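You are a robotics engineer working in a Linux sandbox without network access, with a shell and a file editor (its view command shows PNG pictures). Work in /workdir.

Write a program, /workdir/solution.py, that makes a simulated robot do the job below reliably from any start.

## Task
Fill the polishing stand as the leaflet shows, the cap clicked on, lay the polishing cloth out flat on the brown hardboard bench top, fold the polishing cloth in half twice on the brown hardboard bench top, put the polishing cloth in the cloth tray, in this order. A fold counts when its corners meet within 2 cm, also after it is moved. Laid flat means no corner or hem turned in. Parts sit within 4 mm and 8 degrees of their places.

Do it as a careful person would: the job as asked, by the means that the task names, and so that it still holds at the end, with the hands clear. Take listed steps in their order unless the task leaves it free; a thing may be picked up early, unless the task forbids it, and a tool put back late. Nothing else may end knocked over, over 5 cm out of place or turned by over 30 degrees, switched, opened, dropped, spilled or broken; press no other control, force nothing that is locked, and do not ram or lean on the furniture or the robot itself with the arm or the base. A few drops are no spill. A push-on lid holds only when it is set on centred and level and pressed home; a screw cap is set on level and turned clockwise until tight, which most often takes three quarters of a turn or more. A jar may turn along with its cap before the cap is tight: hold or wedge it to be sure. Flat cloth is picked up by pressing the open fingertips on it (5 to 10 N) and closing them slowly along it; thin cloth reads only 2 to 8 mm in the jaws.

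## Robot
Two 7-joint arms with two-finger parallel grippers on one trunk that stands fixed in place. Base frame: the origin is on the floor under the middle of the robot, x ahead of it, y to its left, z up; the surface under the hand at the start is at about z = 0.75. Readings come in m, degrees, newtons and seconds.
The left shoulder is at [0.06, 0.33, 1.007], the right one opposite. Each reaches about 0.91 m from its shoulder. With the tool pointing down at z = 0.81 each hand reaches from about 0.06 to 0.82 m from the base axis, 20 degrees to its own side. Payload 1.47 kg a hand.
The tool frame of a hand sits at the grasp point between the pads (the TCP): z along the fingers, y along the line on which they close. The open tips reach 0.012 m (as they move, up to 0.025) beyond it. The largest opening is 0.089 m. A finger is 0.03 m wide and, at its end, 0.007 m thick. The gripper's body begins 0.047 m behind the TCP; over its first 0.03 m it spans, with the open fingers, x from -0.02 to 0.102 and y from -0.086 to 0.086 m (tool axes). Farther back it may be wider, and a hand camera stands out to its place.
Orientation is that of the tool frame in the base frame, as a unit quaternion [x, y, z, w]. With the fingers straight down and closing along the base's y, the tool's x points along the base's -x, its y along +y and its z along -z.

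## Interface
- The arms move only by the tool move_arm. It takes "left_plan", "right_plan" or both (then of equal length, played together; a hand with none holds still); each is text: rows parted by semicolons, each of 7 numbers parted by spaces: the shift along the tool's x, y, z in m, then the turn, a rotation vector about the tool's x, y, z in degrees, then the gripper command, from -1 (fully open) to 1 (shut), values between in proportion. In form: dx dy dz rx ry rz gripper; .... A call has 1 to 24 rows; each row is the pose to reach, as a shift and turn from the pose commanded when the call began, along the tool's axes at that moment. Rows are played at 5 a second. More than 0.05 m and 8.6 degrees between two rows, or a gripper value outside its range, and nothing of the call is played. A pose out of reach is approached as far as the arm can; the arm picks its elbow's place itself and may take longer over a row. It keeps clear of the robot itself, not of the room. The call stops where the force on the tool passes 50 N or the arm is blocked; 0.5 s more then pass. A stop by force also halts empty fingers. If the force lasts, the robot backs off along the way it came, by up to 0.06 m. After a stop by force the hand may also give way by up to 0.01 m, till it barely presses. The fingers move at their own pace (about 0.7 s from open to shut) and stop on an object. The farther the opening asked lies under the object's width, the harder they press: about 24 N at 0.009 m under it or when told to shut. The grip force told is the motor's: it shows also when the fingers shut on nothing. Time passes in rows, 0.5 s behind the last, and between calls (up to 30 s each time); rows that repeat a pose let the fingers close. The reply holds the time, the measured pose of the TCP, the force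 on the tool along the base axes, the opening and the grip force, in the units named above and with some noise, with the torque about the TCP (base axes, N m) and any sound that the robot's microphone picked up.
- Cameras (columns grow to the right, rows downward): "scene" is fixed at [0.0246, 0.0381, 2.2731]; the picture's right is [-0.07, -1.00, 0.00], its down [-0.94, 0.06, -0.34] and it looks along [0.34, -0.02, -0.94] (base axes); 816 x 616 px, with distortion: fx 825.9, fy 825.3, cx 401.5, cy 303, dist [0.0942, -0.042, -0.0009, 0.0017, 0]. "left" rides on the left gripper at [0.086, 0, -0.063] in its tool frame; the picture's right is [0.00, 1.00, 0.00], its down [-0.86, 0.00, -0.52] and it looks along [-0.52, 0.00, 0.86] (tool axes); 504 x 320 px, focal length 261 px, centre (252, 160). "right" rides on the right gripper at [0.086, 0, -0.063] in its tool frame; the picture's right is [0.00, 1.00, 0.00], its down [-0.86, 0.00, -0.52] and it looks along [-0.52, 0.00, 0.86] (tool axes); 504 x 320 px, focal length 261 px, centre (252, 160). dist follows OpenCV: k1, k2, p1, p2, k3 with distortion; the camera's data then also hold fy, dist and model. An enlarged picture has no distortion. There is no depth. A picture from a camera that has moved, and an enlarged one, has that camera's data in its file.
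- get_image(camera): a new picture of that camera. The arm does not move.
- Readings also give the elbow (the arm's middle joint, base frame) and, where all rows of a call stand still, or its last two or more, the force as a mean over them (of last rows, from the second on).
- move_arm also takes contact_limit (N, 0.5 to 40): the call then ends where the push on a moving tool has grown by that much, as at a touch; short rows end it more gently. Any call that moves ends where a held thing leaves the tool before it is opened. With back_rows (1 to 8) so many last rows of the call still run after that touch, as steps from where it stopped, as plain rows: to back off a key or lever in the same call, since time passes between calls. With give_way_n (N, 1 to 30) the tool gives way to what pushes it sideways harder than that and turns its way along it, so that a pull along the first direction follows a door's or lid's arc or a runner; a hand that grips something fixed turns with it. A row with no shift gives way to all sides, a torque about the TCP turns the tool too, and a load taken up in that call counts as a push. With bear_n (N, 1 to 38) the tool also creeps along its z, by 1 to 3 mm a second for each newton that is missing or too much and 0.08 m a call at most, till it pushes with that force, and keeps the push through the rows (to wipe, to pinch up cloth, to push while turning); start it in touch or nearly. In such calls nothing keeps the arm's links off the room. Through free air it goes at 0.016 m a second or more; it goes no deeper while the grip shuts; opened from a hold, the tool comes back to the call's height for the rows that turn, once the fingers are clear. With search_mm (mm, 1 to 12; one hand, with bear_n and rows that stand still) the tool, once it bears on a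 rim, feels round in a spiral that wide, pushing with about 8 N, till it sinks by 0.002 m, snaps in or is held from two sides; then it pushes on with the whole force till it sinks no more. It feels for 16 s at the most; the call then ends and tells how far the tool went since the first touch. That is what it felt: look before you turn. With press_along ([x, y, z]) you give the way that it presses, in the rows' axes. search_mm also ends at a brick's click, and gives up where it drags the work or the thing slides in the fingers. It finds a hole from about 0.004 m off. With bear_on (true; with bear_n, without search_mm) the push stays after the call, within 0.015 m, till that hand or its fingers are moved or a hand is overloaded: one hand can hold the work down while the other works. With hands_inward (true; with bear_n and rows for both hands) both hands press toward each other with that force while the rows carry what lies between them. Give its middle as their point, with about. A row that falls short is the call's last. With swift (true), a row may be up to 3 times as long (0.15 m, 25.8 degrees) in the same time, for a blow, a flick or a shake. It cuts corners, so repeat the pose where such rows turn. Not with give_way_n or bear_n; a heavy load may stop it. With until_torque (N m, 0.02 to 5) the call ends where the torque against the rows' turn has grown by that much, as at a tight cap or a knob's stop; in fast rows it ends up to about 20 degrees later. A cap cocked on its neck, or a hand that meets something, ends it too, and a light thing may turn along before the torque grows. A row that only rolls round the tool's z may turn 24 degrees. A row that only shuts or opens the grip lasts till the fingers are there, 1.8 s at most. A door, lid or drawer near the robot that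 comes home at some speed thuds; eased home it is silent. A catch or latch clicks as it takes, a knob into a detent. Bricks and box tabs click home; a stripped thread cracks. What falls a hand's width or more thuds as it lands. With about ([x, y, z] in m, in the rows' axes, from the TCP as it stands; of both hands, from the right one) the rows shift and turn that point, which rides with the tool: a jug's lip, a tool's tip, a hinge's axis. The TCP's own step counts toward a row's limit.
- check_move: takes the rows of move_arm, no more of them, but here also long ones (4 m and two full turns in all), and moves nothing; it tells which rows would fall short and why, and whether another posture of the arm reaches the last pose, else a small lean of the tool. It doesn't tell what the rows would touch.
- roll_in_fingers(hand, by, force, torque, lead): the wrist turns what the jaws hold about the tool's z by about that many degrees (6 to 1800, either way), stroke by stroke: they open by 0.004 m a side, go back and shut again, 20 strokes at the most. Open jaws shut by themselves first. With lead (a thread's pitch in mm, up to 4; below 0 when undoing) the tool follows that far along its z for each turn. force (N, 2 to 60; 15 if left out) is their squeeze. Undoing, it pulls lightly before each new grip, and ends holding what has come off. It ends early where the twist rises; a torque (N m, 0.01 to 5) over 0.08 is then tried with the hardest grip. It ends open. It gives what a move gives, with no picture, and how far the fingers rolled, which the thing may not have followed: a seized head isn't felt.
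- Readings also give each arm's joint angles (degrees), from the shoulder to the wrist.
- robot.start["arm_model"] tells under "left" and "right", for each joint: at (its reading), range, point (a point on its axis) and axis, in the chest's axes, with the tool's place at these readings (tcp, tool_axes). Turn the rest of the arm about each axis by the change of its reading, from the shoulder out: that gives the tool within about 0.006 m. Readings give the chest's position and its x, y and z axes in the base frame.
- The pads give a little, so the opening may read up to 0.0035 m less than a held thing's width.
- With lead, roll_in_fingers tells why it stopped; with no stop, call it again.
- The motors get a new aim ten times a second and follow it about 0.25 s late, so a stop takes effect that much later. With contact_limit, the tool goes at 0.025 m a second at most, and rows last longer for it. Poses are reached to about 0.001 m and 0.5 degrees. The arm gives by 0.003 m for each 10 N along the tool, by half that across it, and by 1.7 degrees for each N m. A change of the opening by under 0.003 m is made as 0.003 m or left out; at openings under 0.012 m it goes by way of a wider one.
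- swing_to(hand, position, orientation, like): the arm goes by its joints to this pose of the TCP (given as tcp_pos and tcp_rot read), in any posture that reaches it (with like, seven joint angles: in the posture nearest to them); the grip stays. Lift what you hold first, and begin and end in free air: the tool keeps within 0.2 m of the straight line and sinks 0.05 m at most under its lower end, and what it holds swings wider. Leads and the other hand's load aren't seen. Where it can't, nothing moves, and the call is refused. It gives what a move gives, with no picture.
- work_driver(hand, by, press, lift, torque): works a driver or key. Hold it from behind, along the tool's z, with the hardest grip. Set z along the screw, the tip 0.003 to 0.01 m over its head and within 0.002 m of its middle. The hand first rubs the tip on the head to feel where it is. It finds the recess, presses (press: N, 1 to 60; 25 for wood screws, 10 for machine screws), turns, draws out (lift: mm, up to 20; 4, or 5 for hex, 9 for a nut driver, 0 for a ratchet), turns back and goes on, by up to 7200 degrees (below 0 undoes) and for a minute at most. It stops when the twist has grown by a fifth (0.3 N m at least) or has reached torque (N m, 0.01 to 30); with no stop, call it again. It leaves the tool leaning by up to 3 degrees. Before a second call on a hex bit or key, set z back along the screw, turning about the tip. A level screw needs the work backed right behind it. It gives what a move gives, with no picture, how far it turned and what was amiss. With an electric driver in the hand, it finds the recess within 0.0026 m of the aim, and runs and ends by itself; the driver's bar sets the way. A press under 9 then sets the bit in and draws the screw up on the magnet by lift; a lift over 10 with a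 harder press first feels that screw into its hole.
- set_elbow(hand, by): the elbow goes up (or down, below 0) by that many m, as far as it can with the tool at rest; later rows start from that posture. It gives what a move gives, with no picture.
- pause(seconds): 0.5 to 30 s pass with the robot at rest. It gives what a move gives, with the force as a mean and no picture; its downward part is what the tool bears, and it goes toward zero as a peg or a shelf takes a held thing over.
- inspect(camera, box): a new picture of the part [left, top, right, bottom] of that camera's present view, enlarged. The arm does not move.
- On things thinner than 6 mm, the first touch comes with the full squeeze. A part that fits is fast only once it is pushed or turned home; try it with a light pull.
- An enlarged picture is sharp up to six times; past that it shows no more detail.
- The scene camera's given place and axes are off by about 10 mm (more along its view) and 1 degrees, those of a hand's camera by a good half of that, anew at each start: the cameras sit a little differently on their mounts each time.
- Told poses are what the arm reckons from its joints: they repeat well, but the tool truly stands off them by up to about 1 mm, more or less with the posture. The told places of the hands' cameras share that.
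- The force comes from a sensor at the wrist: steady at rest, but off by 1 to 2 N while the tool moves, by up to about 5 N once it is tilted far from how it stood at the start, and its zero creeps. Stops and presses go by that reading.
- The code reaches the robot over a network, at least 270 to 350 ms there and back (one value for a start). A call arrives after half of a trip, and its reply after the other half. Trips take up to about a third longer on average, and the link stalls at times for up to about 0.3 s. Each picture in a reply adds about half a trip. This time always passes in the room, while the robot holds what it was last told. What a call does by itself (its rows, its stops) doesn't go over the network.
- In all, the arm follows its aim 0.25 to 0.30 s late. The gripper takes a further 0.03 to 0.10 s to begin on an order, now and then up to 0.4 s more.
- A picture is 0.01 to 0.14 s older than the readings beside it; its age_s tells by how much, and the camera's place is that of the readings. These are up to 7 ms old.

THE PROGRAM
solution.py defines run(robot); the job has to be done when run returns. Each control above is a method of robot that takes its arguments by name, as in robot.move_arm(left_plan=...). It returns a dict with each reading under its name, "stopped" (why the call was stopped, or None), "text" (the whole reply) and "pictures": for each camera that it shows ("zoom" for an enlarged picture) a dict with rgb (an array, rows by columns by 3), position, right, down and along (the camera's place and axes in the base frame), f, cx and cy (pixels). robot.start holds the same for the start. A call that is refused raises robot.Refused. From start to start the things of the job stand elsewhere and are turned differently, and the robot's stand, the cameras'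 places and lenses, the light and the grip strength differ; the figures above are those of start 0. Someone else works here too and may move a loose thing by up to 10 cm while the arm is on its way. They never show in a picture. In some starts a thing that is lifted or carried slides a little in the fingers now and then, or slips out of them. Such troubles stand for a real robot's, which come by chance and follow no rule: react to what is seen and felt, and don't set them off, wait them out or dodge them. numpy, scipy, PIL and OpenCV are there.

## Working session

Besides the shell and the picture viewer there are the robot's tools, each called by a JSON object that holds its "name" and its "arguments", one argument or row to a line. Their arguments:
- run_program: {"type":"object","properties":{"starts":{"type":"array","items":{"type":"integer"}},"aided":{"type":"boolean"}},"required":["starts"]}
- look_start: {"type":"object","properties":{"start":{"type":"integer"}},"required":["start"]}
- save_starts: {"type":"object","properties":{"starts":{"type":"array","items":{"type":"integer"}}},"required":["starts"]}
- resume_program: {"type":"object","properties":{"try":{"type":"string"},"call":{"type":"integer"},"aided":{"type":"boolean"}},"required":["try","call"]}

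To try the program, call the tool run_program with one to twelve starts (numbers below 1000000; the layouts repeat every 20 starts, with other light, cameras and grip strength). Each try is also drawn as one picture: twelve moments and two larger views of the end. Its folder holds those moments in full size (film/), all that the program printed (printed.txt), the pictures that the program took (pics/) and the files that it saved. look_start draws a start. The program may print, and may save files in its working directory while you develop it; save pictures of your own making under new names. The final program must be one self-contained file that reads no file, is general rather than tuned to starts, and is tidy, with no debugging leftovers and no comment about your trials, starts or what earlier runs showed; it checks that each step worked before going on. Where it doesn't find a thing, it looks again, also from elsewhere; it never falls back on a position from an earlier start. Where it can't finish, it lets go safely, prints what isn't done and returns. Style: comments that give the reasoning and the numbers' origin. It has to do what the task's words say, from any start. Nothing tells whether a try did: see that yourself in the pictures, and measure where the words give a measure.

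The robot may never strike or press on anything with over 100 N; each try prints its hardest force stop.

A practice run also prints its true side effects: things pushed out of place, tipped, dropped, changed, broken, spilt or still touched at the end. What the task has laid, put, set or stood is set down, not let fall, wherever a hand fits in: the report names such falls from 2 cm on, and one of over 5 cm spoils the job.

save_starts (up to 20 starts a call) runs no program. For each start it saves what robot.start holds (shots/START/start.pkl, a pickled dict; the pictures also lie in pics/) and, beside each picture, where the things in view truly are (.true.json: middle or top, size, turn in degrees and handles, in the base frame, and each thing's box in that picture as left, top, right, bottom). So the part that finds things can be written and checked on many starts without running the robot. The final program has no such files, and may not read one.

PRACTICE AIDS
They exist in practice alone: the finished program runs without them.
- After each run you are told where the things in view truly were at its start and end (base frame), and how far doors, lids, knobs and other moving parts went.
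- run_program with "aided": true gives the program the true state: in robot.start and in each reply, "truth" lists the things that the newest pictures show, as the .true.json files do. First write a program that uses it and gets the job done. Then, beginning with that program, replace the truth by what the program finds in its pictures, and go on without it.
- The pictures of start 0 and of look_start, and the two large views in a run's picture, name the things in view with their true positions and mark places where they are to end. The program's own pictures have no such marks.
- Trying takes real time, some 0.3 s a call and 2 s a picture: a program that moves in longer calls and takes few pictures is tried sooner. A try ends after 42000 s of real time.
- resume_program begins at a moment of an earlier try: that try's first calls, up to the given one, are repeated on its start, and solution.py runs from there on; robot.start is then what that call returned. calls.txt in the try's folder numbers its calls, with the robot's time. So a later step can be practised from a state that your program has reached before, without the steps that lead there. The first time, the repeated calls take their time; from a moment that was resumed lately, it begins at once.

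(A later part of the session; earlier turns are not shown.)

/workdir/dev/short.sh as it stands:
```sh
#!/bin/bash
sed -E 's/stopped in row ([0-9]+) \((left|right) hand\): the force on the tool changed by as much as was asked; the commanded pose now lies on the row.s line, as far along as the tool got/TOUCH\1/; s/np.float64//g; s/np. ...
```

```bash
cd /workdir && ls -d runs/009*; ls runs/009_start4 2>/dev/null; for s in 0 1 2 10 11 12; do echo "== $s"; dev/short.sh runs/009_start$s/log.txt | sed -n '/ASSEMBLED/,$p' | grep -v '^right' | cut -c1-175; done; dev/short.sh runs/009_start5/log.txt | tail -22 | cut -c1-150
```

```text
runs/009_start0
runs/009_start1
runs/009_start10
runs/009_start11
runs/009_start12
runs/009_start2
runs/009_start4
runs/009_start5
runs/009_start6
runs/009_start7
runs/009_start8
runs/009_start9
calls.txt
film
film.png
log.txt
pics
printed.txt
rec.pkl
solution.py
top_01_spread0.png
top_02_spread1.png
top_03_spread2.png
top_04_spread3.png
== 0
ASSEMBLED 400.7 call 189
VARIANT 0 edge air
LOOK spread0 t=434 open 0.32 top 0.063 area 0.33 sides 0.117 0.069 0.214 0.242 diag 0.164 0.253 flaws 2.6 3.7 4.2 1.9 2.5 2.8 2.6 1.2
 pair cost -5.3 d 0.24 turn 60 0 true dist [[0.04, 0.12, 0.15, 0.2], [0.2, 0.22, 0.18, 0.04]]
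 pinch left h 0.0029 F 9 w 0.0076 right h 0.0018 F 5 w 0.0028
 taut at 0.147 pull 6.3 w 0.0068 0.0028
 laid w 0.006 0.0028 [ 1.2 -0.3 4.4] [ 0.4 0. -0.9]
LOOK spread1 t=483 open 0.55 top 0.040 area 0.58 sides 0.168 0.197 0.268 0.248 diag 0.254 0.354 flaws 1.0 0.8 1.0 3.4 2.9
 pair cost -6.7 d 0.26 turn 60 0 true dist [[0.21, 0.31, 0.23, 0.05], [0.22, 0.2, 0.05, 0.22]]
 pinch left h 0.0022 F 7 w 0.0028 right h 0.0018 F 8 w 0.0032
 REFUSED move_arm row 1 steps farther than a row can; nothing moved
 short by 0.311
 taut at 0.208 pull 2.4 w 0.0028 0.0032
 REFUSED move_arm row 1 steps farther than a row can; nothing moved
 short by 0.352
 laid w 0.0028 0.0028 [-0.6 -0.5 -0.8] [ 0.1 -1. -1.1]
 STOP call 244 stopped in row 4 (right hand): the force on the tool passed its limit at 62 N (the readings are from after the
LOOK spread2 t=546 open 0.38 top 0.042 area 0.39 sides 0.225 0.123 0.295 0.092 diag 0.317 0.235 flaws 0.8 2.3 4.1 1.3 1.7
 pair cost -3.0 d 0.22 turn 0 -60 true dist [[0.19, 0.03, 0.14, 0.2], [0.04, 0.19, 0.28, 0.08]]
 REFUSED move_arm row 1 steps farther than a row can; nothing moved
 travel left refused: row 1 steps farther than a row can; nothing moved
 REFUSED move_arm row 1 steps farther than a row can; nothing moved
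 travel right refused: row 1 steps farther than a row can; nothing moved
 REFUSED move_arm row 1 steps farther than a row can; nothing moved
 pinch left h 0.2780 F -1 w 0.0396 right h 0.1366 F -1 w 0.0396
 REFUSED move_arm row 1 steps farther than a row can; nothing moved
 short by 0.190
 taut at 0.238 pull -0.3 w 0.0 0.0
 REFUSED move_arm row 1 steps farther than a row can; nothing moved
 short by 0.327
 laid w 0.0 0.0 [-0.6 0.1 -0.9] [-0.1 -0.7 -0.9]
 STOP call 293 stopped in row 1 (right hand): the arm was blocked (hand on the other arm); the commanded pose is now the meas
 STOP call 295 stopped in row 4 (right hand): the force on the tool passed its limit at 52 N (the readings are from after the
LOOK spread3 t=617 open 0.38 top 0.042 area 0.31 sides 0.225 0.123 0.295 0.092 diag 0.317 0.235 flaws 1.9 1.6 2.2 1.5
end 617.3 33.4351
== 1
ASSEMBLED 424.1 call 190
VARIANT 1 diag air
LOOK spread0 t=454 open 0.36 top 0.067 area 0.37 sides 0.143 0.078 0.237 0.239 diag 0.212 0.244 flaws 2.3 2.6 2.0 1.7 2.6 3.3 2.0 3.0 1.0
 pair cost -4.4 d 0.25 turn 60 -30 true dist [[0.03, 0.12, 0.19, 0.21], [0.21, 0.21, 0.2, 0.04]]
 pinch left h 0.0003 F 8 w 0.0132 right h 0.0015 F 7 w 0.0073
 short by 0.009
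 taut at 0.168 pull 3.7 w 0.014 0.0035
 laid w 0.014 0.0027 [-0.7 -1.7 -0.1] [1.2 2.1 2.8]
LOOK spread1 t=506 open 0.64 top 0.049 area 0.68 sides 0.239 0.212 0.266 0.200 diag 0.309 0.342 flaws 1.2 3.4 1.1 2.0 2.8 4.1 3.2 5.5 5.3
 pair cost -4.0 d 0.20 turn 30 -30 true dist [[0.04, 0.2, 0.27, 0.2], [0.18, 0.3, 0.23, 0.04]]
 pinch left h 0.0015 F 7 w 0.0145 right h 0.0015 F 6 w 0.0032
 taut at 0.168 pull 2.6 w 0.014 0.0035
 laid w 0.014 0.0035 [ 0.2 -2.4 0.5] [0.5 2.7 0.2]
LOOK spread2 t=558 open 0.53 top 0.045 area 0.55 sides 0.246 0.128 0.273 0.203 diag 0.314 0.295 flaws 2.1 2.5 1.0 2.8 3.0 3.4
 pair cost -0.0 d 0.26 turn 0 -30 true dist [[0.18, 0.25, 0.24, 0.04], [0.3, 0.13, 0.03, 0.24]]
 pinch left h 0.0010 F 8 w 0.0032 right h 0.0019 F 7 w 0.0035
 taut at 0.236 pull 2.3 w 0.0025 0.0032
 laid w 0.0025 0.0032 [ 0.5 -5.9 0. ] [-0.2 6.8 0.9]
LOOK spread3 t=615 open 0.79 top 0.032 area 0.85 sides 0.271 0.271 0.279 0.269 diag 0.420 0.348 flaws 0.9 1.4 1.0 1.9
FOLD1 1
 pinch left h 0.0008 F 6 w 0.0027 right h 0.0013 F 6 w 0.0027
 hang [[-0.025, 0.151, 0.039], [-0.039, -0.14, 0.082], [-0.074, -0.133, 0.01], [-0.046, 0.156, 0.043]]
LOOK fold1 t=668 open 0.46 top 0.023 area 0.49 sides 0.302 0.032 0.303 0.015 diag 0.291 0.313 flaws 1.2 1.2 2.1 0.8
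FOLD2 0
 pinch right h 0.0020 F 7 w 0.0045
 hang [[0.028, 0.024, 0.062], [-0.03, -0.018, 0.033], [-0.003, -0.001, 0.028], [0.01, 0.012, 0.027]]
LOOK fold2 t=702 open 0.26 top 0.039 area 0.28 sides 0.070 0.052 0.012 0.037 diag 0.032 0.061 flaws 2.2 2.3 3.7 1.6 1.0
LIFT centre
 pinch right h 0.0041 F 7 w 0.0112
 carried [[-0.012, 0.023, 0.111], [-0.033, 0.036, 0.001], [0.017, 0.051, 0.004], [-0.056, 0.073, 0.001]]
LOOK moved t=735 open 0.25 top 0.047 area 0.26 sides 0.061 0.053 0.076 0.100 diag 0.039 0.044 flaws 1.3 3.0 3.9 1.3 1.6 1.3
end 735.0 34.3968
== 2
ASSEMBLED 482.8 call 216
VARIANT 2 edge press
LOOK spread0 t=512 open 0.34 top 0.068 area 0.36 sides 0.107 0.114 0.225 0.245 diag 0.196 0.266 flaws 2.7 3.1 1.3 0.9 3.7 1.8 2.7 4.1 1.3
 pair cost -6.3 d 0.23 turn 30 -60 true dist [[0.23, 0.23, 0.19, 0.04], [0.17, 0.11, 0.04, 0.19]]
 pinch left h 0.0010 F 6 w 0.0029 right h 0.0016 F 7 w 0.0036
 taut at 0.143 pull 2.3 w 0.0023 0.0043
 laid w 0.0023 0.0032 [-0.2 1.2 -0.3] [-0.4 0.3 -0.6]
LOOK spread1 t=564 open 0.69 top 0.040 area 0.75 sides 0.152 0.303 0.271 0.306 diag 0.390 0.339 flaws 1.2 1.6 3.4 3.5 1.6 2.4
 pair cost -8.3 d 0.27 turn 0 0 true dist [[0.28, 0.31, 0.24, 0.04], [0.36, 0.29, 0.04, 0.23]]
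 pinch left h 0.0009 F 14 w 0.0029 right h 0.0013 F 8 w 0.0036
 taut at 0.187 pull 3.2 w 0.0029 0.0029
 laid w 0.0029 0.0029 [ 0.5 -0.4 -0.7] [-1.2 1.7 -0.4]
LOOK spread2 t=616 open 0.9 top 0.026 area 0.99 sides 0.296 0.277 0.285 0.301 diag 0.424 0.395 flaws 3.0 1.5 3.3 2.5 4.1 0.6 0.8
FOLD1 2
 pinch left h 0.0004 F 14 w 0.0040 right h 0.0006 F 8 w 0.0029
LOOK fold1 t=663 open 0.41 top 0.039 area 0.43 sides 0.290 0.016 0.245 0.058 diag 0.299 0.235 flaws 1.7 1.1 4.4 2.6 1.2
FOLD2 0
 pinch right h 0.0018 F 7 w 0.0040
 hang [[0.128, 0.031, 0.03], [0.101, 0.02, 0.041], [0.147, -0.062, 0.033], [0.122, 0.028, 0.09]]
LOOK fold2 t=697 open 0.21 top 0.050 area 0.21 sides 0.034 0.047 0.022 0.050 diag 0.052 0.034 flaws 2.8 3.3 1.4 0.9 2.7 1.3
LIFT centre
 pinch right h 0.0060 F 7 w 0.0040
 carried [[0.059, 0.001, 0.046], [0.099, 0.038, 0.004], [0.142, -0.001, 0.001], [0.139, -0.021, 0.162]]
LOOK moved t=735 open 0.19 top 0.056 area 0.18 sides 0.075 0.053 0.015 0.089 diag 0.095 0.041 flaws 3.7 2.2 3.8 1.0 0.9 2.8
end 734.7 35.2701
== 10
ASSEMBLED 379.1 call 189
VARIANT 9 diag air
LOOK spread0 t=407 open 0.36 top 0.062 area 0.34 sides 0.134 0.065 0.233 0.243 diag 0.191 0.245 flaws 2.8 5.0 4.2 2.3 3.0 3.1 1.2
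 pair cost -5.1 d 0.24 turn 30 -30 true dist [[0.03, 0.11, 0.16, 0.21], [0.22, 0.21, 0.2, 0.04]]
 pinch left h 0.0033 F 6 w 0.0073 right h 0.0013 F 8 w 0.0032
 taut at 0.182 pull 2.8 w 0.0059 0.0032
 laid w 0.0059 0.0032 [-0.2 -3.1 0.3] [ 0.1 2. -0.4]
LOOK spread1 t=460 open 0.65 top 0.045 area 0.68 sides 0.210 0.208 0.302 0.244 diag 0.357 0.315 flaws 3.2 0.9 3.3 2.8 3.4 2.6 2.6
 pair cost -6.2 d 0.29 turn 0 0 true dist [[0.21, 0.27, 0.28, 0.04], [0.32, 0.18, 0.04, 0.27]]
 pinch left h 0.0025 F 7 w 0.0011 right h 0.0013 F 7 w 0.0032
 STOP call 237 stopped in row 3 (left hand): the held thing left the tool; the commanded pose is now the measured one
 short by 0.372
 taut at 0.347 pull -0.1 w 0.0008 0.0032
 laid w 0.0008 0.0032 [-0.6 -1.1 0.3] [ 0.7 0.3 -0.3]
LOOK spread2 t=522 open 0.3 top 0.038 area 0.30 sides 0.145 0.221 0.255 0.119 diag 0.363 0.039 flaws 2.6 3.4 2.5 2.1 4.5
 pair cost 1.7 d 0.26 turn 0 0 true dist [[0.12, 0.03, 0.25, 0.02], [0.32, 0.18, 0.04, 0.21]]
 STOP call 256 stopped in row 1 (right hand): the held thing left the tool; the commanded pose is now the measured one
 pinch left h 0.0031 F 2 w 0.0429 right h -0.0004 F -0 w 0.0435
 taut at 0.350 pull 0.7 w 0.0 0.0024
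 laid w 0.0 0.0024 [-0.3 -1.2 0.2] [ 0.5 -0.1 0.4]
LOOK spread3 t=576 open 0.29 top 0.038 area 0.29 sides 0.043 0.287 0.283 0.054 diag 0.283 0.013 flaws 4.8 2.4 1.7 2.4 1.3
end 576.3 35.0791
== 11
ASSEMBLED 403.2 call 184
VARIANT 10 edge press
LOOK spread0 t=435 open 0.3 top 0.060 area 0.32 sides 0.114 0.099 0.196 0.230 diag 0.197 0.229 flaws 2.9 4.6 4.9 1.1 2.7 3.8 2.9 1.3
 pair cost 2.9 d 0.24 turn 60 -30 true dist [[0.01, 0.1, 0.18, 0.22], [0.19, 0.19, 0.17, 0.04]]
 pinch left h 0.0053 F 7 w 0.0115 right h 0.0017 F 8 w 0.0032
 taut at 0.196 pull 2.7 w 0.0036 0.0029
 laid w 0.0032 0.0029 [ 0.5 -2.9 1. ] [0.1 3.5 0.9]
LOOK spread1 t=497 open 0.68 top 0.033 area 0.75 sides 0.140 0.251 0.293 0.249 diag 0.329 0.312 flaws 3.1 1.7 0.8 2.1 2.8
 pair cost -6.8 d 0.29 turn -30 0 true dist [[0.22, 0.27, 0.26, 0.04], [0.29, 0.22, 0.04, 0.25]]
 pinch left h 0.0016 F 8 w 0.0101 right h 0.0015 F 6 w 0.0029
 short by 0.353
 taut at 0.202 pull 9.2 w 0.0036 0.0029
 laid w 0.0032 0.0029 [ 0.3 -3.9 -0.8] [0. 4.3 0.4]
LOOK spread2 t=549 open 0.82 top 0.036 area 0.89 sides 0.258 0.309 0.288 0.264 diag 0.383 0.406 flaws 1.6 2.2 5.0 1.5 1.1
 pair cost -9.3 d 0.29 turn 0 0 true dist [[0.26, 0.37, 0.25, 0.04], [0.35, 0.29, 0.04, 0.25]]
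 pinch left h 0.0016 F 9 w 0.0032 right h 0.0016 F 5 w 0.0040
 taut at 0.202 pull 2.3 w 0.0029 0.0032
 laid w 0.0029 0.0032 [ 0. 0. -0.7] [0. 0.2 0.3]
LOOK spread3 t=602 open 0.86 top 0.027 area 0.94 sides 0.286 0.307 0.281 0.257 diag 0.381 0.417 flaws 1.3 2.4 3.6 1.9 1.2
FOLD1 1
 pinch left h 0.0017 F 7 w 0.0032 right h 0.0013 F 6 w 0.0029
 hang [[0.018, 0.147, 0.046], [0.01, -0.138, 0.039], [-0.007, -0.144, 0.035], [0.001, 0.146, 0.038]]
LOOK fold1 t=653 open 0.47 top 0.028 area 0.51 sides 0.300 0.002 0.309 0.042 diag 0.302 0.308 flaws 1.0 1.7 1.4 4.9 0.6
FOLD2 1
 pinch right h 0.0027 F 7 w 0.0040
LOOK fold2 t=692 open 0.21 top 0.041 area 0.23 sides 0.016 0.018 0.045 0.046 diag 0.009 0.042 flaws 1.8 2.0 1.0 3.0 3.0
LIFT -1
 pinch right h 0.0064 F 8 w 0.0072
 carried [[-0.025, 0.116, 0.001], [-0.039, 0.12, 0.004], [0.036, 0.148, 0.001], [-0.001, 0.108, 0.06]]
LOOK moved t=725 open 0.2 top 0.065 area 0.19 sides 0.045 0.099 0.062 0.062 diag 0.109 0.038 flaws 3.0 3.3 3.6 2.5 3.7 3.5 2.9 4.8 2.1
end 724.6 32.7885
== 12
ASSEMBLED 411.1 call 189
VARIANT 11 diag press
LOOK spread0 t=441 open 0.32 top 0.066 area 0.33 sides 0.117 0.066 0.235 0.270 diag 0.175 0.257 flaws 3.0 3.3 3.6 2.4 3.3 1.9 2.9 3.0 1.2
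 pair cost -5.2 d 0.26 turn 60 -30 true dist [[0.04, 0.1, 0.15, 0.23], [0.24, 0.22, 0.2, 0.04]]
 pinch left h 0.0028 F 7 w 0.0140 right h 0.0012 F 8 w 0.0043
 taut at 0.185 pull 2.4 w 0.0065 0.0032
 laid w 0.0068 0.0029 [ 0.4 -2.1 1.6] [0.8 1.3 0.2]
LOOK spread1 t=495 open 0.57 top 0.049 area 0.58 sides 0.107 0.283 0.288 0.248 diag 0.334 0.299 flaws 5.0 1.4 3.9 0.7 2.2 5.7
 pair cost -7.5 d 0.28 turn 0 -30 true dist [[0.23, 0.27, 0.25, 0.04], [0.29, 0.25, 0.04, 0.25]]
 pinch left h 0.0017 F 6 w 0.0029 right h 0.0016 F 7 w 0.0029
 taut at 0.190 pull 2.6 w 0.0029 0.0032
 laid w 0.0029 0.0029 [ 0.3 -0.2 0.1] [ 0.1 -0.5 -0.4]
LOOK spread2 t=554 open 0.75 top 0.037 area 0.77 sides 0.233 0.286 0.271 0.233 diag 0.383 0.336 flaws 2.2 2.5 4.3 3.6 1.5 2.4
 pair cost -0.6 d 0.24 turn 0 -30 true dist [[0.24, 0.31, 0.23, 0.04], [0.34, 0.25, 0.04, 0.24]]
 pinch left h 0.0019 F 8 w 0.0092 right h 0.0014 F 7 w 0.0036
 taut at 0.200 pull 2.6 w 0.004 0.0023
 laid w 0.0036 0.0023 [ 0.4 -7.7 1. ] [ 0.5 7.1 -0.1]
LOOK spread3 t=608 open 0.8 top 0.048 area 0.84 sides 0.275 0.290 0.267 0.203 diag 0.379 0.346 flaws 1.2 2.4 4.2 1.0 3.7 2.8 2.4
FOLD1 2
 pinch left h 0.0008 F 7 w 0.0079 right h 0.0015 F 7 w 0.0085
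LOOK fold1 t=656 open 0.38 top 0.036 area 0.41 sides 0.271 0.015 0.235 0.075 diag 0.260 0.243 flaws 1.4 2.9 2.2 1.8 3.2 3.0 1.3
FOLD2 1
 pinch right h 0.0025 F 7 w 0.0072
 short by 0.028
LOOK fold2 t=698 open 0.18 top 0.068 area 0.21 sides 0.033 0.044 0.091 0.069 diag 0.048 0.067 flaws 1.5 1.4 3.3 3.6 2.4 2.5
LIFT -1
 pinch right h 0.0101 F 9 w 0.0144
 short by 0.010
 carried [[0.091, 0.162, 0.067], [0.073, 0.156, 0.16], [0.128, 0.142, 0.039], [0.125, 0.167, 0.143]]
LOOK moved t=735 open 0.17 top 0.058 area 0.18 sides 0.040 0.104 0.058 0.034 diag 0.067 0.054 flaws 3.2 2.3 2.5 3.3 4.2 5.8 4.5 2.8 3.4 3.0
end 735.1 40.8174
 File "solution.py", line 1514, in run
 try: kit.fill()
 ~~~~~~~~^^
 File "solution.py", line 1223, in fill
 if hold is not None and self.put(thing, hold, xy):
 ~~~~~~~~^^^^^^^^^^^^^^^^^
 File "solution.py", line 1176, in put
 self.set_aside(thing, hold)
 ~~~~~~~~~~~~~~^^^^^^^^^^^^^
 File "solution.py", line 1199, in set_aside
 raise Trouble("the %s does not go in" % thing.shape.name)
<run_path>.Trouble: the brown bar does not go in

ASSEMBLED 141.9 call 47
 HEARD call 49 thud ['heard: thud']
right [-0.0042 0.0005 0.0047 0.002 0.0036 0.0105] 0.7511 163
Traceback (most recent call last):
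 File "solution.py", line 1522, in run
 k=[0,1,2,4,5,6,7,8,9,10,11,12].index(n)
ValueError: 19 is not in list

end 165.5 16.9837
```

```bash
cd /workdir; ls -la --time-style=full-iso runs/ | tail -40; wc -l src/*.py exp/*.py dev/*.py; ls -la --time-style=full-iso runs/009_start4 runs/009_start10 | head -80
```

```text
drwxr-xr-x  4 agent agent 4096 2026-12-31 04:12:16.539612822 +0000 005_start13
drwxr-xr-x  4 agent agent 4096 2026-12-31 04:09:40.459619832 +0000 005_start18
drwxr-xr-x  4 agent agent 4096 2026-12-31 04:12:46.651611470 +0000 005_start4
drwxr-xr-x  4 agent agent 4096 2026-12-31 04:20:23.935590934 +0000 006_start13
drwxr-xr-x  4 agent agent 4096 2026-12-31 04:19:37.115593037 +0000 006_start19
drwxr-xr-x  4 agent agent 4096 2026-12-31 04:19:22.131593710 +0000 006_start4
drwxr-xr-x  4 agent agent 4096 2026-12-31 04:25:35.171576957 +0000 007_start0
drwxr-xr-x  4 agent agent 4096 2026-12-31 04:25:33.019577053 +0000 007_start1
drwxr-xr-x  4 agent agent 4096 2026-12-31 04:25:55.295576053 +0000 007_start10
drwxr-xr-x  4 agent agent 4096 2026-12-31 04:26:18.071575030 +0000 007_start15
drwxr-xr-x  4 agent agent 4096 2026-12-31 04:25:36.543576895 +0000 007_start17
drwxr-xr-x  4 agent agent 4096 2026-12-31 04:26:18.043575031 +0000 007_start2
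drwxr-xr-x  4 agent agent 4096 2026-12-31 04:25:45.767576481 +0000 007_start3
drwxr-xr-x  4 agent agent 4096 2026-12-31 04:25:50.335576276 +0000 007_start5
drwxr-xr-x  4 agent agent 4096 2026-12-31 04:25:35.963576921 +0000 007_start6
drwxr-xr-x  4 agent agent 4096 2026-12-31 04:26:05.567575592 +0000 007_start8
drwxr-xr-x  4 agent agent 4096 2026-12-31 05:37:10.167384073 +0000 008_start0
drwxr-xr-x  4 agent agent 4096 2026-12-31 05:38:06.715381534 +0000 008_start1
drwxr-xr-x  4 agent agent 4096 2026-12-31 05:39:55.167376663 +0000 008_start15
drwxr-xr-x  4 agent agent 4096 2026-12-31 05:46:09.887359835 +0000 008_start17
drwxr-xr-x  4 agent agent 4096 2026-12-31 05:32:43.679396041 +0000 008_start2
drwxr-xr-x  4 agent agent 4096 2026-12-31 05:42:53.811368641 +0000 008_start3
drwxr-xr-x  4 agent agent 4096 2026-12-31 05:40:30.791375064 +0000 008_start4
drwxr-xr-x  4 agent agent 4096 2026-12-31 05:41:03.027373616 +0000 008_start5
drwxr-xr-x  4 agent agent 4096 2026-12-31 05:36:19.427386352 +0000 008_start6
drwxr-xr-x  4 agent agent 4096 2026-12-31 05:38:59.147379179 +0000 008_start7
drwxr-xr-x  4 agent agent 4096 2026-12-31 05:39:49.343376925 +0000 008_start8
drwxr-xr-x  4 agent agent 4096 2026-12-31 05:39:44.191377156 +0000 008_start9
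drwxr-xr-x  4 agent agent 4096 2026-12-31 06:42:12.051208844 +0000 009_start0
drwxr-xr-x  4 agent agent 4096 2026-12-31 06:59:06.763163275 +0000 009_start1
drwxr-xr-x  4 agent agent 4096 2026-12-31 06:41:45.819210022 +0000 009_start10
drwxr-xr-x  4 agent agent 4096 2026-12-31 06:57:25.707167813 +0000 009_start11
drwxr-xr-x  4 agent agent 4096 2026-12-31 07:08:04.951139105 +0000 009_start12
drwxr-xr-x  4 agent agent 4096 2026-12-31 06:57:00.515168944 +0000 009_start2
drwxr-xr-x  4 agent agent 4096 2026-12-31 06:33:50.811231354 +0000 009_start4
drwxr-xr-x  4 agent agent 4096 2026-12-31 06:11:04.911292695 +0000 009_start5
drwxr-xr-x  4 agent agent 4096 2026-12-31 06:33:29.203232325 +0000 009_start6
drwxr-xr-x  4 agent agent 4096 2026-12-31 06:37:22.859221831 +0000 009_start7
drwxr-xr-x  4 agent agent 4096 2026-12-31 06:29:03.639244251 +0000 009_start8
drwxr-xr-x  4 agent agent 4096 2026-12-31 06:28:32.791245636 +0000 009_start9
   328 src/10_motion.py
   294 src/20_camera.py
   233 src/30_shapes.py
   371 src/40_kit.py
    72 src/50_outline.py
    11 exp/a1.py
   166 exp/c1.py
    20 exp/e1.py
    30 exp/e2.py
    24 exp/e3.py
    32 exp/e4.py
    41 exp/e5.py
    22 exp/lib1.py
    10 dev/build.py
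    60 dev/debug.py
    25 dev/fake.py
    19 dev/kin.py
    10 dev/load.py
    15 dev/mont.py
    29 dev/t_cal.py
    33 dev/t_col.py
    17 dev/t_geo.py
    41 dev/t_geo2.py
    11 dev/t_grip.py
    28 dev/t_hold.py
    15 dev/t_ov.py
    32 dev/t_parts.py
    10 dev/t_reach.py
    13 dev/t_x.py
  2012 total
runs/009_start10:
total 38200
drwxr-xr-x  4 agent agent     4096 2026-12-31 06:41:45.819210022 +0000 .
drwxr-xr-x 46 agent agent     4096 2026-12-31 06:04:07.847311425 +0000 ..
-rw-r--r--  1 agent agent     5565 1970-01-01 00:00:00.000000000 +0000 calls.txt
drwxr-xr-x  2 agent agent     4096 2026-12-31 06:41:45.759210025 +0000 film
-rw-r--r--  1 agent agent  1561833 1970-01-01 00:00:00.000000000 +0000 film.png
-rw-r--r--  1 agent agent    10231 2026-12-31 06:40:52.459212418 +0000 log.txt
drwxr-xr-x  2 agent agent     4096 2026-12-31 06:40:51.985805097 +0000 pics
-rw-r--r--  1 agent agent        0 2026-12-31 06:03:50.823312190 +0000 printed.txt
-rw-r--r--  1 agent agent 36494579 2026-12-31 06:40:52.507212416 +0000 rec.pkl
-rw-r--r--  1 agent agent    77785 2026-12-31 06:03:50.344027476 +0000 solution.py
-rw-r--r--  1 agent agent   236387 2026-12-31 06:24:51.227255586 +0000 top_01_spread0.png
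-rw-r--r--  1 agent agent   238715 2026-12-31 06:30:21.855240738 +0000 top_02_spread1.png
-rw-r--r--  1 agent agent   231522 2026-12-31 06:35:54.259225810 +0000 top_03_spread2.png
-rw-r--r--  1 agent agent   227470 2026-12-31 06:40:52.395212421 +0000 top_04_spread3.png

runs/009_start4:
total 38120
drwxr-xr-x  4 agent agent     4096 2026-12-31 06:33:50.811231354 +0000 .
drwxr-xr-x 46 agent agent     4096 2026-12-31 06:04:07.847311425 +0000 ..
-rw-r--r--  1 agent agent     5555 1970-01-01 00:00:00.000000000 +0000 calls.txt
drwxr-xr-x  2 agent agent     4096 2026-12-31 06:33:50.731231358 +0000 film
-rw-r--r--  1 agent agent  1525023 1970-01-01 00:00:00.000000000 +0000 film.png
-rw-r--r--  1 agent agent    10299 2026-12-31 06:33:03.615233474 +0000 log.txt
drwxr-xr-x  2 agent agent     4096 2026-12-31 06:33:02.657305004 +0000 pics
-rw-r--r--  1 agent agent        0 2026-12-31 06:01:35.804220229 +0000 printed.txt
-rw-r--r--  1 agent agent 36503062 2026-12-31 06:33:03.671233471 +0000 rec.pkl
-rw-r--r--  1 agent agent    77785 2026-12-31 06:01:35.470459707 +0000 solution.py
-rw-r--r--  1 agent agent   220925 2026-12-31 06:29:21.283243458 +0000 top_01_spread0.png
-rw-r--r--  1 agent agent   217222 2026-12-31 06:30:29.139240411 +0000 top_02_spread1.png
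-rw-r--r--  1 agent agent   218998 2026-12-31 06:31:39.963237230 +0000 top_03_spread2.png
-rw-r--r--  1 agent agent   218426 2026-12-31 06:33:03.515233478 +0000 top_04_spread3.png
```

```bash
cd /workdir; cat src/10_motion.py
```

```text
import copy
import itertools
import math
from functools import cached_property

import cv2
import numpy as np
from scipy import ndimage, optimize, spatial
from scipy.spatial.transform import Rotation

# ----------------------------------------------------------------------------
# Motion
# ----------------------------------------------------------------------------

OPEN = 0.089            # largest opening of a gripper, m
ROW_STEP = 0.048        # just under the 0.05 m that a row may travel
ROW_TURN = 8.3          # just under the 8.6 degrees that a row may turn
MAX_ROWS = 24
CAMERA_LEAN = 31.1      # a hand camera looks this many degrees off the fingers
UP = np.array([0.0, 0.0, 1.0])


class Trouble(Exception):
    """A step did not work; the message says which."""


def tip_reach(opening):
    """How far the fingertips stand beyond the TCP.

    The fingers ride on 0.055 m links, which gives the 0.012 m (open) to
    0.025 m that the robot's description states.
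    """
    return math.sqrt(0.055 ** 2 - (opening / 2 - 0.009) ** 2) - 0.030


def finger_boxes(opening):
    """The fingers as boxes (low, high) in the tool frame, measured from a side view.

    A finger is 0.007 m thick over its last 0.011 m and 0.012 m up to 0.04 m
    from its tip; above that its links flare outward.
    """
    tip, half, boxes = tip_reach(opening), opening / 2, []
    for low, high, inner, outer in ((0.0, 0.011, 0.0, 0.007), (0.011, 0.040, 0.0, 0.012),
                                    (0.040, 0.047, -0.004, 0.021), (0.047, 0.054, -0.008, 0.033),
                                    (0.054, 0.075, -0.008, 0.048)):
        for side in (-1, 1):
            y = sorted((side * (half + inner), side * (half + outer)))
            boxes.append(([-0.016, y[0], tip - high], [0.016, y[1], tip - low]))
    return boxes


def hand_boxes(opening):
    """Fingers, palm with camera, and wrist as boxes; the sizes are the robot description's."""
    return finger_boxes(opening) + [([-0.02, -0.05, -0.077], [0.102, 0.05, -0.047]),
                                    ([-0.04, -0.086, -0.25], [0.105, 0.086, -0.077])]


def clearance(boxes, p, R, points):
    """The least distance from boxes that ride with the tool to points in the room."""
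    local = (points - p) @ R
    local = local[np.abs(local[:, :2]).max(axis=1) < 0.14]
    if not len(local):
        return 0.03
    return min(np.linalg.norm(np.maximum(np.maximum(low - local, local - high), 0), axis=1).min()
               for low, high in boxes)


def lowest(boxes, p, R):
    """The height of the lowest corner of boxes that ride with the tool."""
    return p[2] + min(np.minimum(R[2] * low, R[2] * high).sum() for low, high in boxes)


def box_corners(low, high):
    return np.array(list(itertools.product(*zip(low, high))), float)


def wrap(angle, period=360.0):
    """The equivalent of an angle in degrees that lies nearest to zero."""
    return (angle + period / 2) % period - period / 2


def heading(v):
    return math.degrees(math.atan2(v[1], v[0]))


def direction(angle):
    return np.array([math.cos(math.radians(angle)), math.sin(math.radians(angle))])


def at(xy, z):
    return np.array([xy[0], xy[1], z], float)


def unit(v):
    return np.asarray(v, float) / max(np.linalg.norm(v), 1e-12)


def turn(axis, degrees):
    return Rotation.from_rotvec(unit(axis) * math.radians(degrees)).as_matrix()


def tool(yaw, pitch=0.0, roll=0.0):
    """Tool axes with the fingers down and the camera on the side `yaw`.

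    A positive pitch swings the fingertips toward the camera's side, so that
    the camera looks straight down at CAMERA_LEAN; roll swings them along y.
    """
    c, s = direction(yaw)
    down = np.array([[c, s, 0.0], [s, -c, 0.0], [0.0, 0.0, -1.0]])
    return down @ turn([0, 1, 0], pitch) @ turn([1, 0, 0], roll)


def frame(p, R=None):
    T = np.eye(4)
    T[:3, 3] = p
    if R is not None:
        T[:3, :3] = R
    return T


def moved(T, points):
    return np.asarray(points, float) @ T[:3, :3].T + T[:3, 3]


def rotvec(matrix):
    return np.degrees(Rotation.from_matrix(matrix).as_rotvec())


class Arm:
    """What is known of one arm: its last readings and its kinematics."""

    def __init__(self, name, model, chest):
        self.name = name
        self.model = model
        self.chest = chest
        self.shoulder = (chest + model["point"][0])[:2]
        self.limits = np.array(model["range"])
        self.grip = OPEN                   # the opening last asked for
        self.mount = np.zeros(6)           # correction of the camera's told pose
        self.bench = None                  # the bench's colour in this camera

    def read(self, reply):
        key = self.name + "_"
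        if key + "tcp_pos" not in reply:
            return
        self.p = np.array(reply[key + "tcp_pos"], float)
        self.R = Rotation.from_quat(reply[key + "tcp_rot"]).as_matrix()
        self.force = np.array(reply[key + "wrist_force"], float)
        self.width = float(reply[key + "width"])
        self.joints = np.array(reply[key + "joint angles"], float)

    @property
    def pose(self):
        return frame(self.p, self.R)

    def azimuth(self, xy):
        return heading(np.asarray(xy)[:2] - self.shoulder)

    def twist(self, p, R):
        """How far the camera's side is turned from the outward direction; the last joint ends near 180."""
        return wrap(heading(R[:, 0]) - self.azimuth(p))

    def reaches(self, p, R):
        return abs(self.twist(p, R)) < 150 and self.posture(p, R) is not None

    def route(self, p, R, spacing=0.09):
        """Poses on the way to a goal that neither wind up the wrist nor graze the shoulder."""
        twists = self.twist(self.p, self.R), self.twist(p, R)
        leans = [turn(UP, -heading(axes[:, 0])) @ axes for axes in (self.R, R)]
        lean = Rotation.from_matrix(leans[0].T @ leans[1]).as_rotvec()
        # Six degrees of turn count like 0.01 m of way.
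        turning = abs(twists[1] - twists[0]) + np.degrees(np.linalg.norm(lean))
        count = max(1, math.ceil(max(np.linalg.norm(p - self.p), turning / 600) / spacing))
        least = min(0.24, *(np.linalg.norm(end[:2] - self.shoulder) for end in (self.p, p)))
        poses = []
        for s in np.arange(1, count + 1) / count:
            place = self.p + s * (p - self.p)
            out = place[:2] - self.shoulder
            place[:2] = self.shoulder + unit(out) * max(np.linalg.norm(out), least)
            yaw = self.azimuth(place) + twists[0] + s * (twists[1] - twists[0])
            poses.append((place, turn(UP, yaw) @ leans[0] @ Rotation.from_rotvec(s * lean).as_matrix()))
        return poses

    def forward(self, joints):
        """Tool place and axes, and each joint's point and axis, at these angles."""
        R, t, points, axes = np.eye(3), np.zeros(3), [], []
        for q, q0, point, axis in zip(joints, self.model["at"], self.model["point"], self.model["axis"]):
            points.append(R @ point + t + self.chest)
            axes.append(R @ unit(axis))
            step = turn(axis, q - q0)
            t = t + R @ (point - step @ point)
            R = R @ step
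        return (R @ self.model["tcp"] + t + self.chest, R @ np.array(self.model["tool_axes"]).T,
                np.array(points), np.array(axes))

    def posture(self, p, R):
        """Joint angles for a pose with the elbow above the arm's plane, or None."""
        sense = np.sign(self.model["axis"][0][2])
        azimuth = self.azimuth(p)
        q = np.array([sense * azimuth, 5.0, 0.0, 100.0, 0.0, 75.0,
                      sense * wrap(azimuth - heading(R[:, 0] + 1e-3 * R[:, 2]))])
        free = [0, 1, 3, 4, 5, 6]
        for _ in range(60):
            place, axes_now, points, axes = self.forward(q)
            error = np.r_[p - place, 0.3 * np.radians(rotvec(R @ axes_now.T))]
            if np.linalg.norm(error) < 1e-3:
                inside = np.all((q > self.limits[:, 0] + 3) & (q < self.limits[:, 1] - 3))
                return q if inside else None
            J = np.vstack([np.cross(axes, place - points).T, 0.3 * axes.T])[:, free]
            step = np.degrees(np.linalg.solve(J.T @ J + 1e-4 * np.eye(6), J.T @ error))
            q[free] += step / max(1.0, np.abs(step).max() / 20)
        return None


class Rig:
    """The robot, with moves given as poses in the base frame."""

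    def __init__(self, robot):
        self.robot = robot
        start = robot.start
        chest = np.array(start["chest position"], float)
        self.left = Arm("left", start["arm_model"]["left"], chest)
        self.right = Arm("right", start["arm_model"]["right"], chest)
        self.arms = (self.left, self.right)
        self.note(start)

    def note(self, reply):
        self.reply = reply
        for arm in self.arms:
            arm.read(reply)
        return reply

    def other(self, arm):
        return self.right if arm is self.left else self.left

    def play(self, plans, **options):
        """Play {arm: [(place, axes, opening), ...]} row by row; returns why it stopped."""
        count = max(len(rows) for rows in plans.values())
        for first in range(0, count, MAX_ROWS):
            texts = {}
            for arm, rows in plans.items():
                lines = []
                for k in range(first, min(first + MAX_ROWS, count)):
                    p, R, arm.grip = rows[min(k, len(rows) - 1)]
                    numbers = np.r_[arm.R.T @ (p - arm.p), rotvec(arm.R.T @ R), 1 - 2 * arm.grip / OPEN]
                    lines.append(" ".join("%.5f" % x for x in numbers))
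                texts[arm.name + "_plan"] = "; ".join(lines)
            try:
                reply = self.note(self.robot.move_arm(**texts, **options))
            except self.robot.Refused as refusal:
                return "refused: %s" % refusal
            if reply["stopped"]:
                return reply["stopped"]
        return None

    def follow(self, paths, step=0.04, **options):
        """Move along {arm: [(place, axes, opening), ...]}, the arms in step.

        An entry of None keeps what went before. `step` is the length of a
        row, so five times it is the speed.
        """
        last = {arm: (arm.p, arm.R, arm.grip) for arm in paths}
        plans = {arm: [] for arm in paths}
        for k in range(max(len(path) for path in paths.values())):
            goal, rows = {}, 1
            for arm, path in paths.items():
                point = path[k] if k < len(path) else (None, None, None)
                goal[arm] = [old if new is None else new for old, new in zip(last[arm], point)]
                rows = max(rows, math.ceil(np.linalg.norm(goal[arm][0] - last[arm][0]) / min(step, ROW_STEP)),
                           math.ceil(np.linalg.norm(rotvec(last[arm][1].T @ goal[arm][1])) / (ROW_TURN - 1)))
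            for arm in paths:
                (p0, R0, w0), (p1, R1, w1) = last[arm], goal[arm]
                swing = Rotation.from_matrix(R0.T @ R1).as_rotvec()
                for s in np.arange(1, rows + 1) / rows:
                    plans[arm].append((p0 + s * (p1 - p0), R0 @ Rotation.from_rotvec(s * swing).as_matrix(),
                                       w0 + s * (w1 - w0)))
                last[arm] = goal[arm]
        return self.play(plans, **options)

    def go(self, arm, p=None, R=None, width=None, step=0.04, **options):
        return self.follow({arm: [(p, R, width)]}, step, **options)

    def travel(self, arm, p, R, width=None, height=0.0, step=0.04):
        """Rise to `height` if lower, cross over and come down to the pose; returns what went amiss."""
        top = max(height, min(arm.p[2], p[2]))
        way = [(at(place, max(place[2], top)), axes, width) for place, axes in arm.route(p, R)]
        rise = [(at(arm.p, top), None, None)] if top > arm.p[2] + 0.002 else []
        sink = [(p, None, None)] if top > p[2] + 0.002 else []
        stop = self.follow({arm: rise + way + sink}, step)
        # Where the arm lags or has been loaded, a second, short move takes up the rest.
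        if not stop and np.linalg.norm(arm.p - p) > 0.002:
            stop = self.go(arm, p, R, step=step)
        return stop or ("fell short" if np.linalg.norm(arm.p - p) > 0.006 else None)

    def set_grip(self, arm, width, rows=1, **options):
        widths = np.linspace(arm.grip, width, rows + 1)[1:]
        return self.play({arm: [(arm.p, arm.R, w) for w in widths]}, **options)

    def swing(self, arm, p, R):
        """Go by the joints into the plain elbow-up posture; False if the robot refuses."""
        like = arm.posture(p, R)
        if like is None:
            return False
        try:
            self.note(self.robot.swing_to(hand=arm.name, position=[float(x) for x in p],
                                          orientation=[float(x) for x in Rotation.from_matrix(R).as_quat()],
                                          like=[float(x) for x in like]))
        except self.robot.Refused:
            return False
        return True

    def unwind(self, arm):
        """Rows let the elbow wander; once it is far round, swing back to the plain posture up high."""
        if abs(arm.joints[2]) > 75 or abs(arm.joints[4]) > 120:
            xy = arm.shoulder + [0.36, 0.0]
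            self.go(arm, at(arm.p, 1.08))
            self.go(arm, at(xy, 1.08))
            self.swing(arm, at(xy, 1.09), tool(0))

    def pause(self, seconds=0.5):
        self.note(self.robot.pause(seconds=seconds))

    def look(self, arm):
        picture = self.robot.get_image(camera=arm.name)["pictures"][arm.name]
        view = View(picture, arm.mount, arm.width, arm.bench)
        if arm.bench is None:
            arm.bench = view.bench
        return view
```

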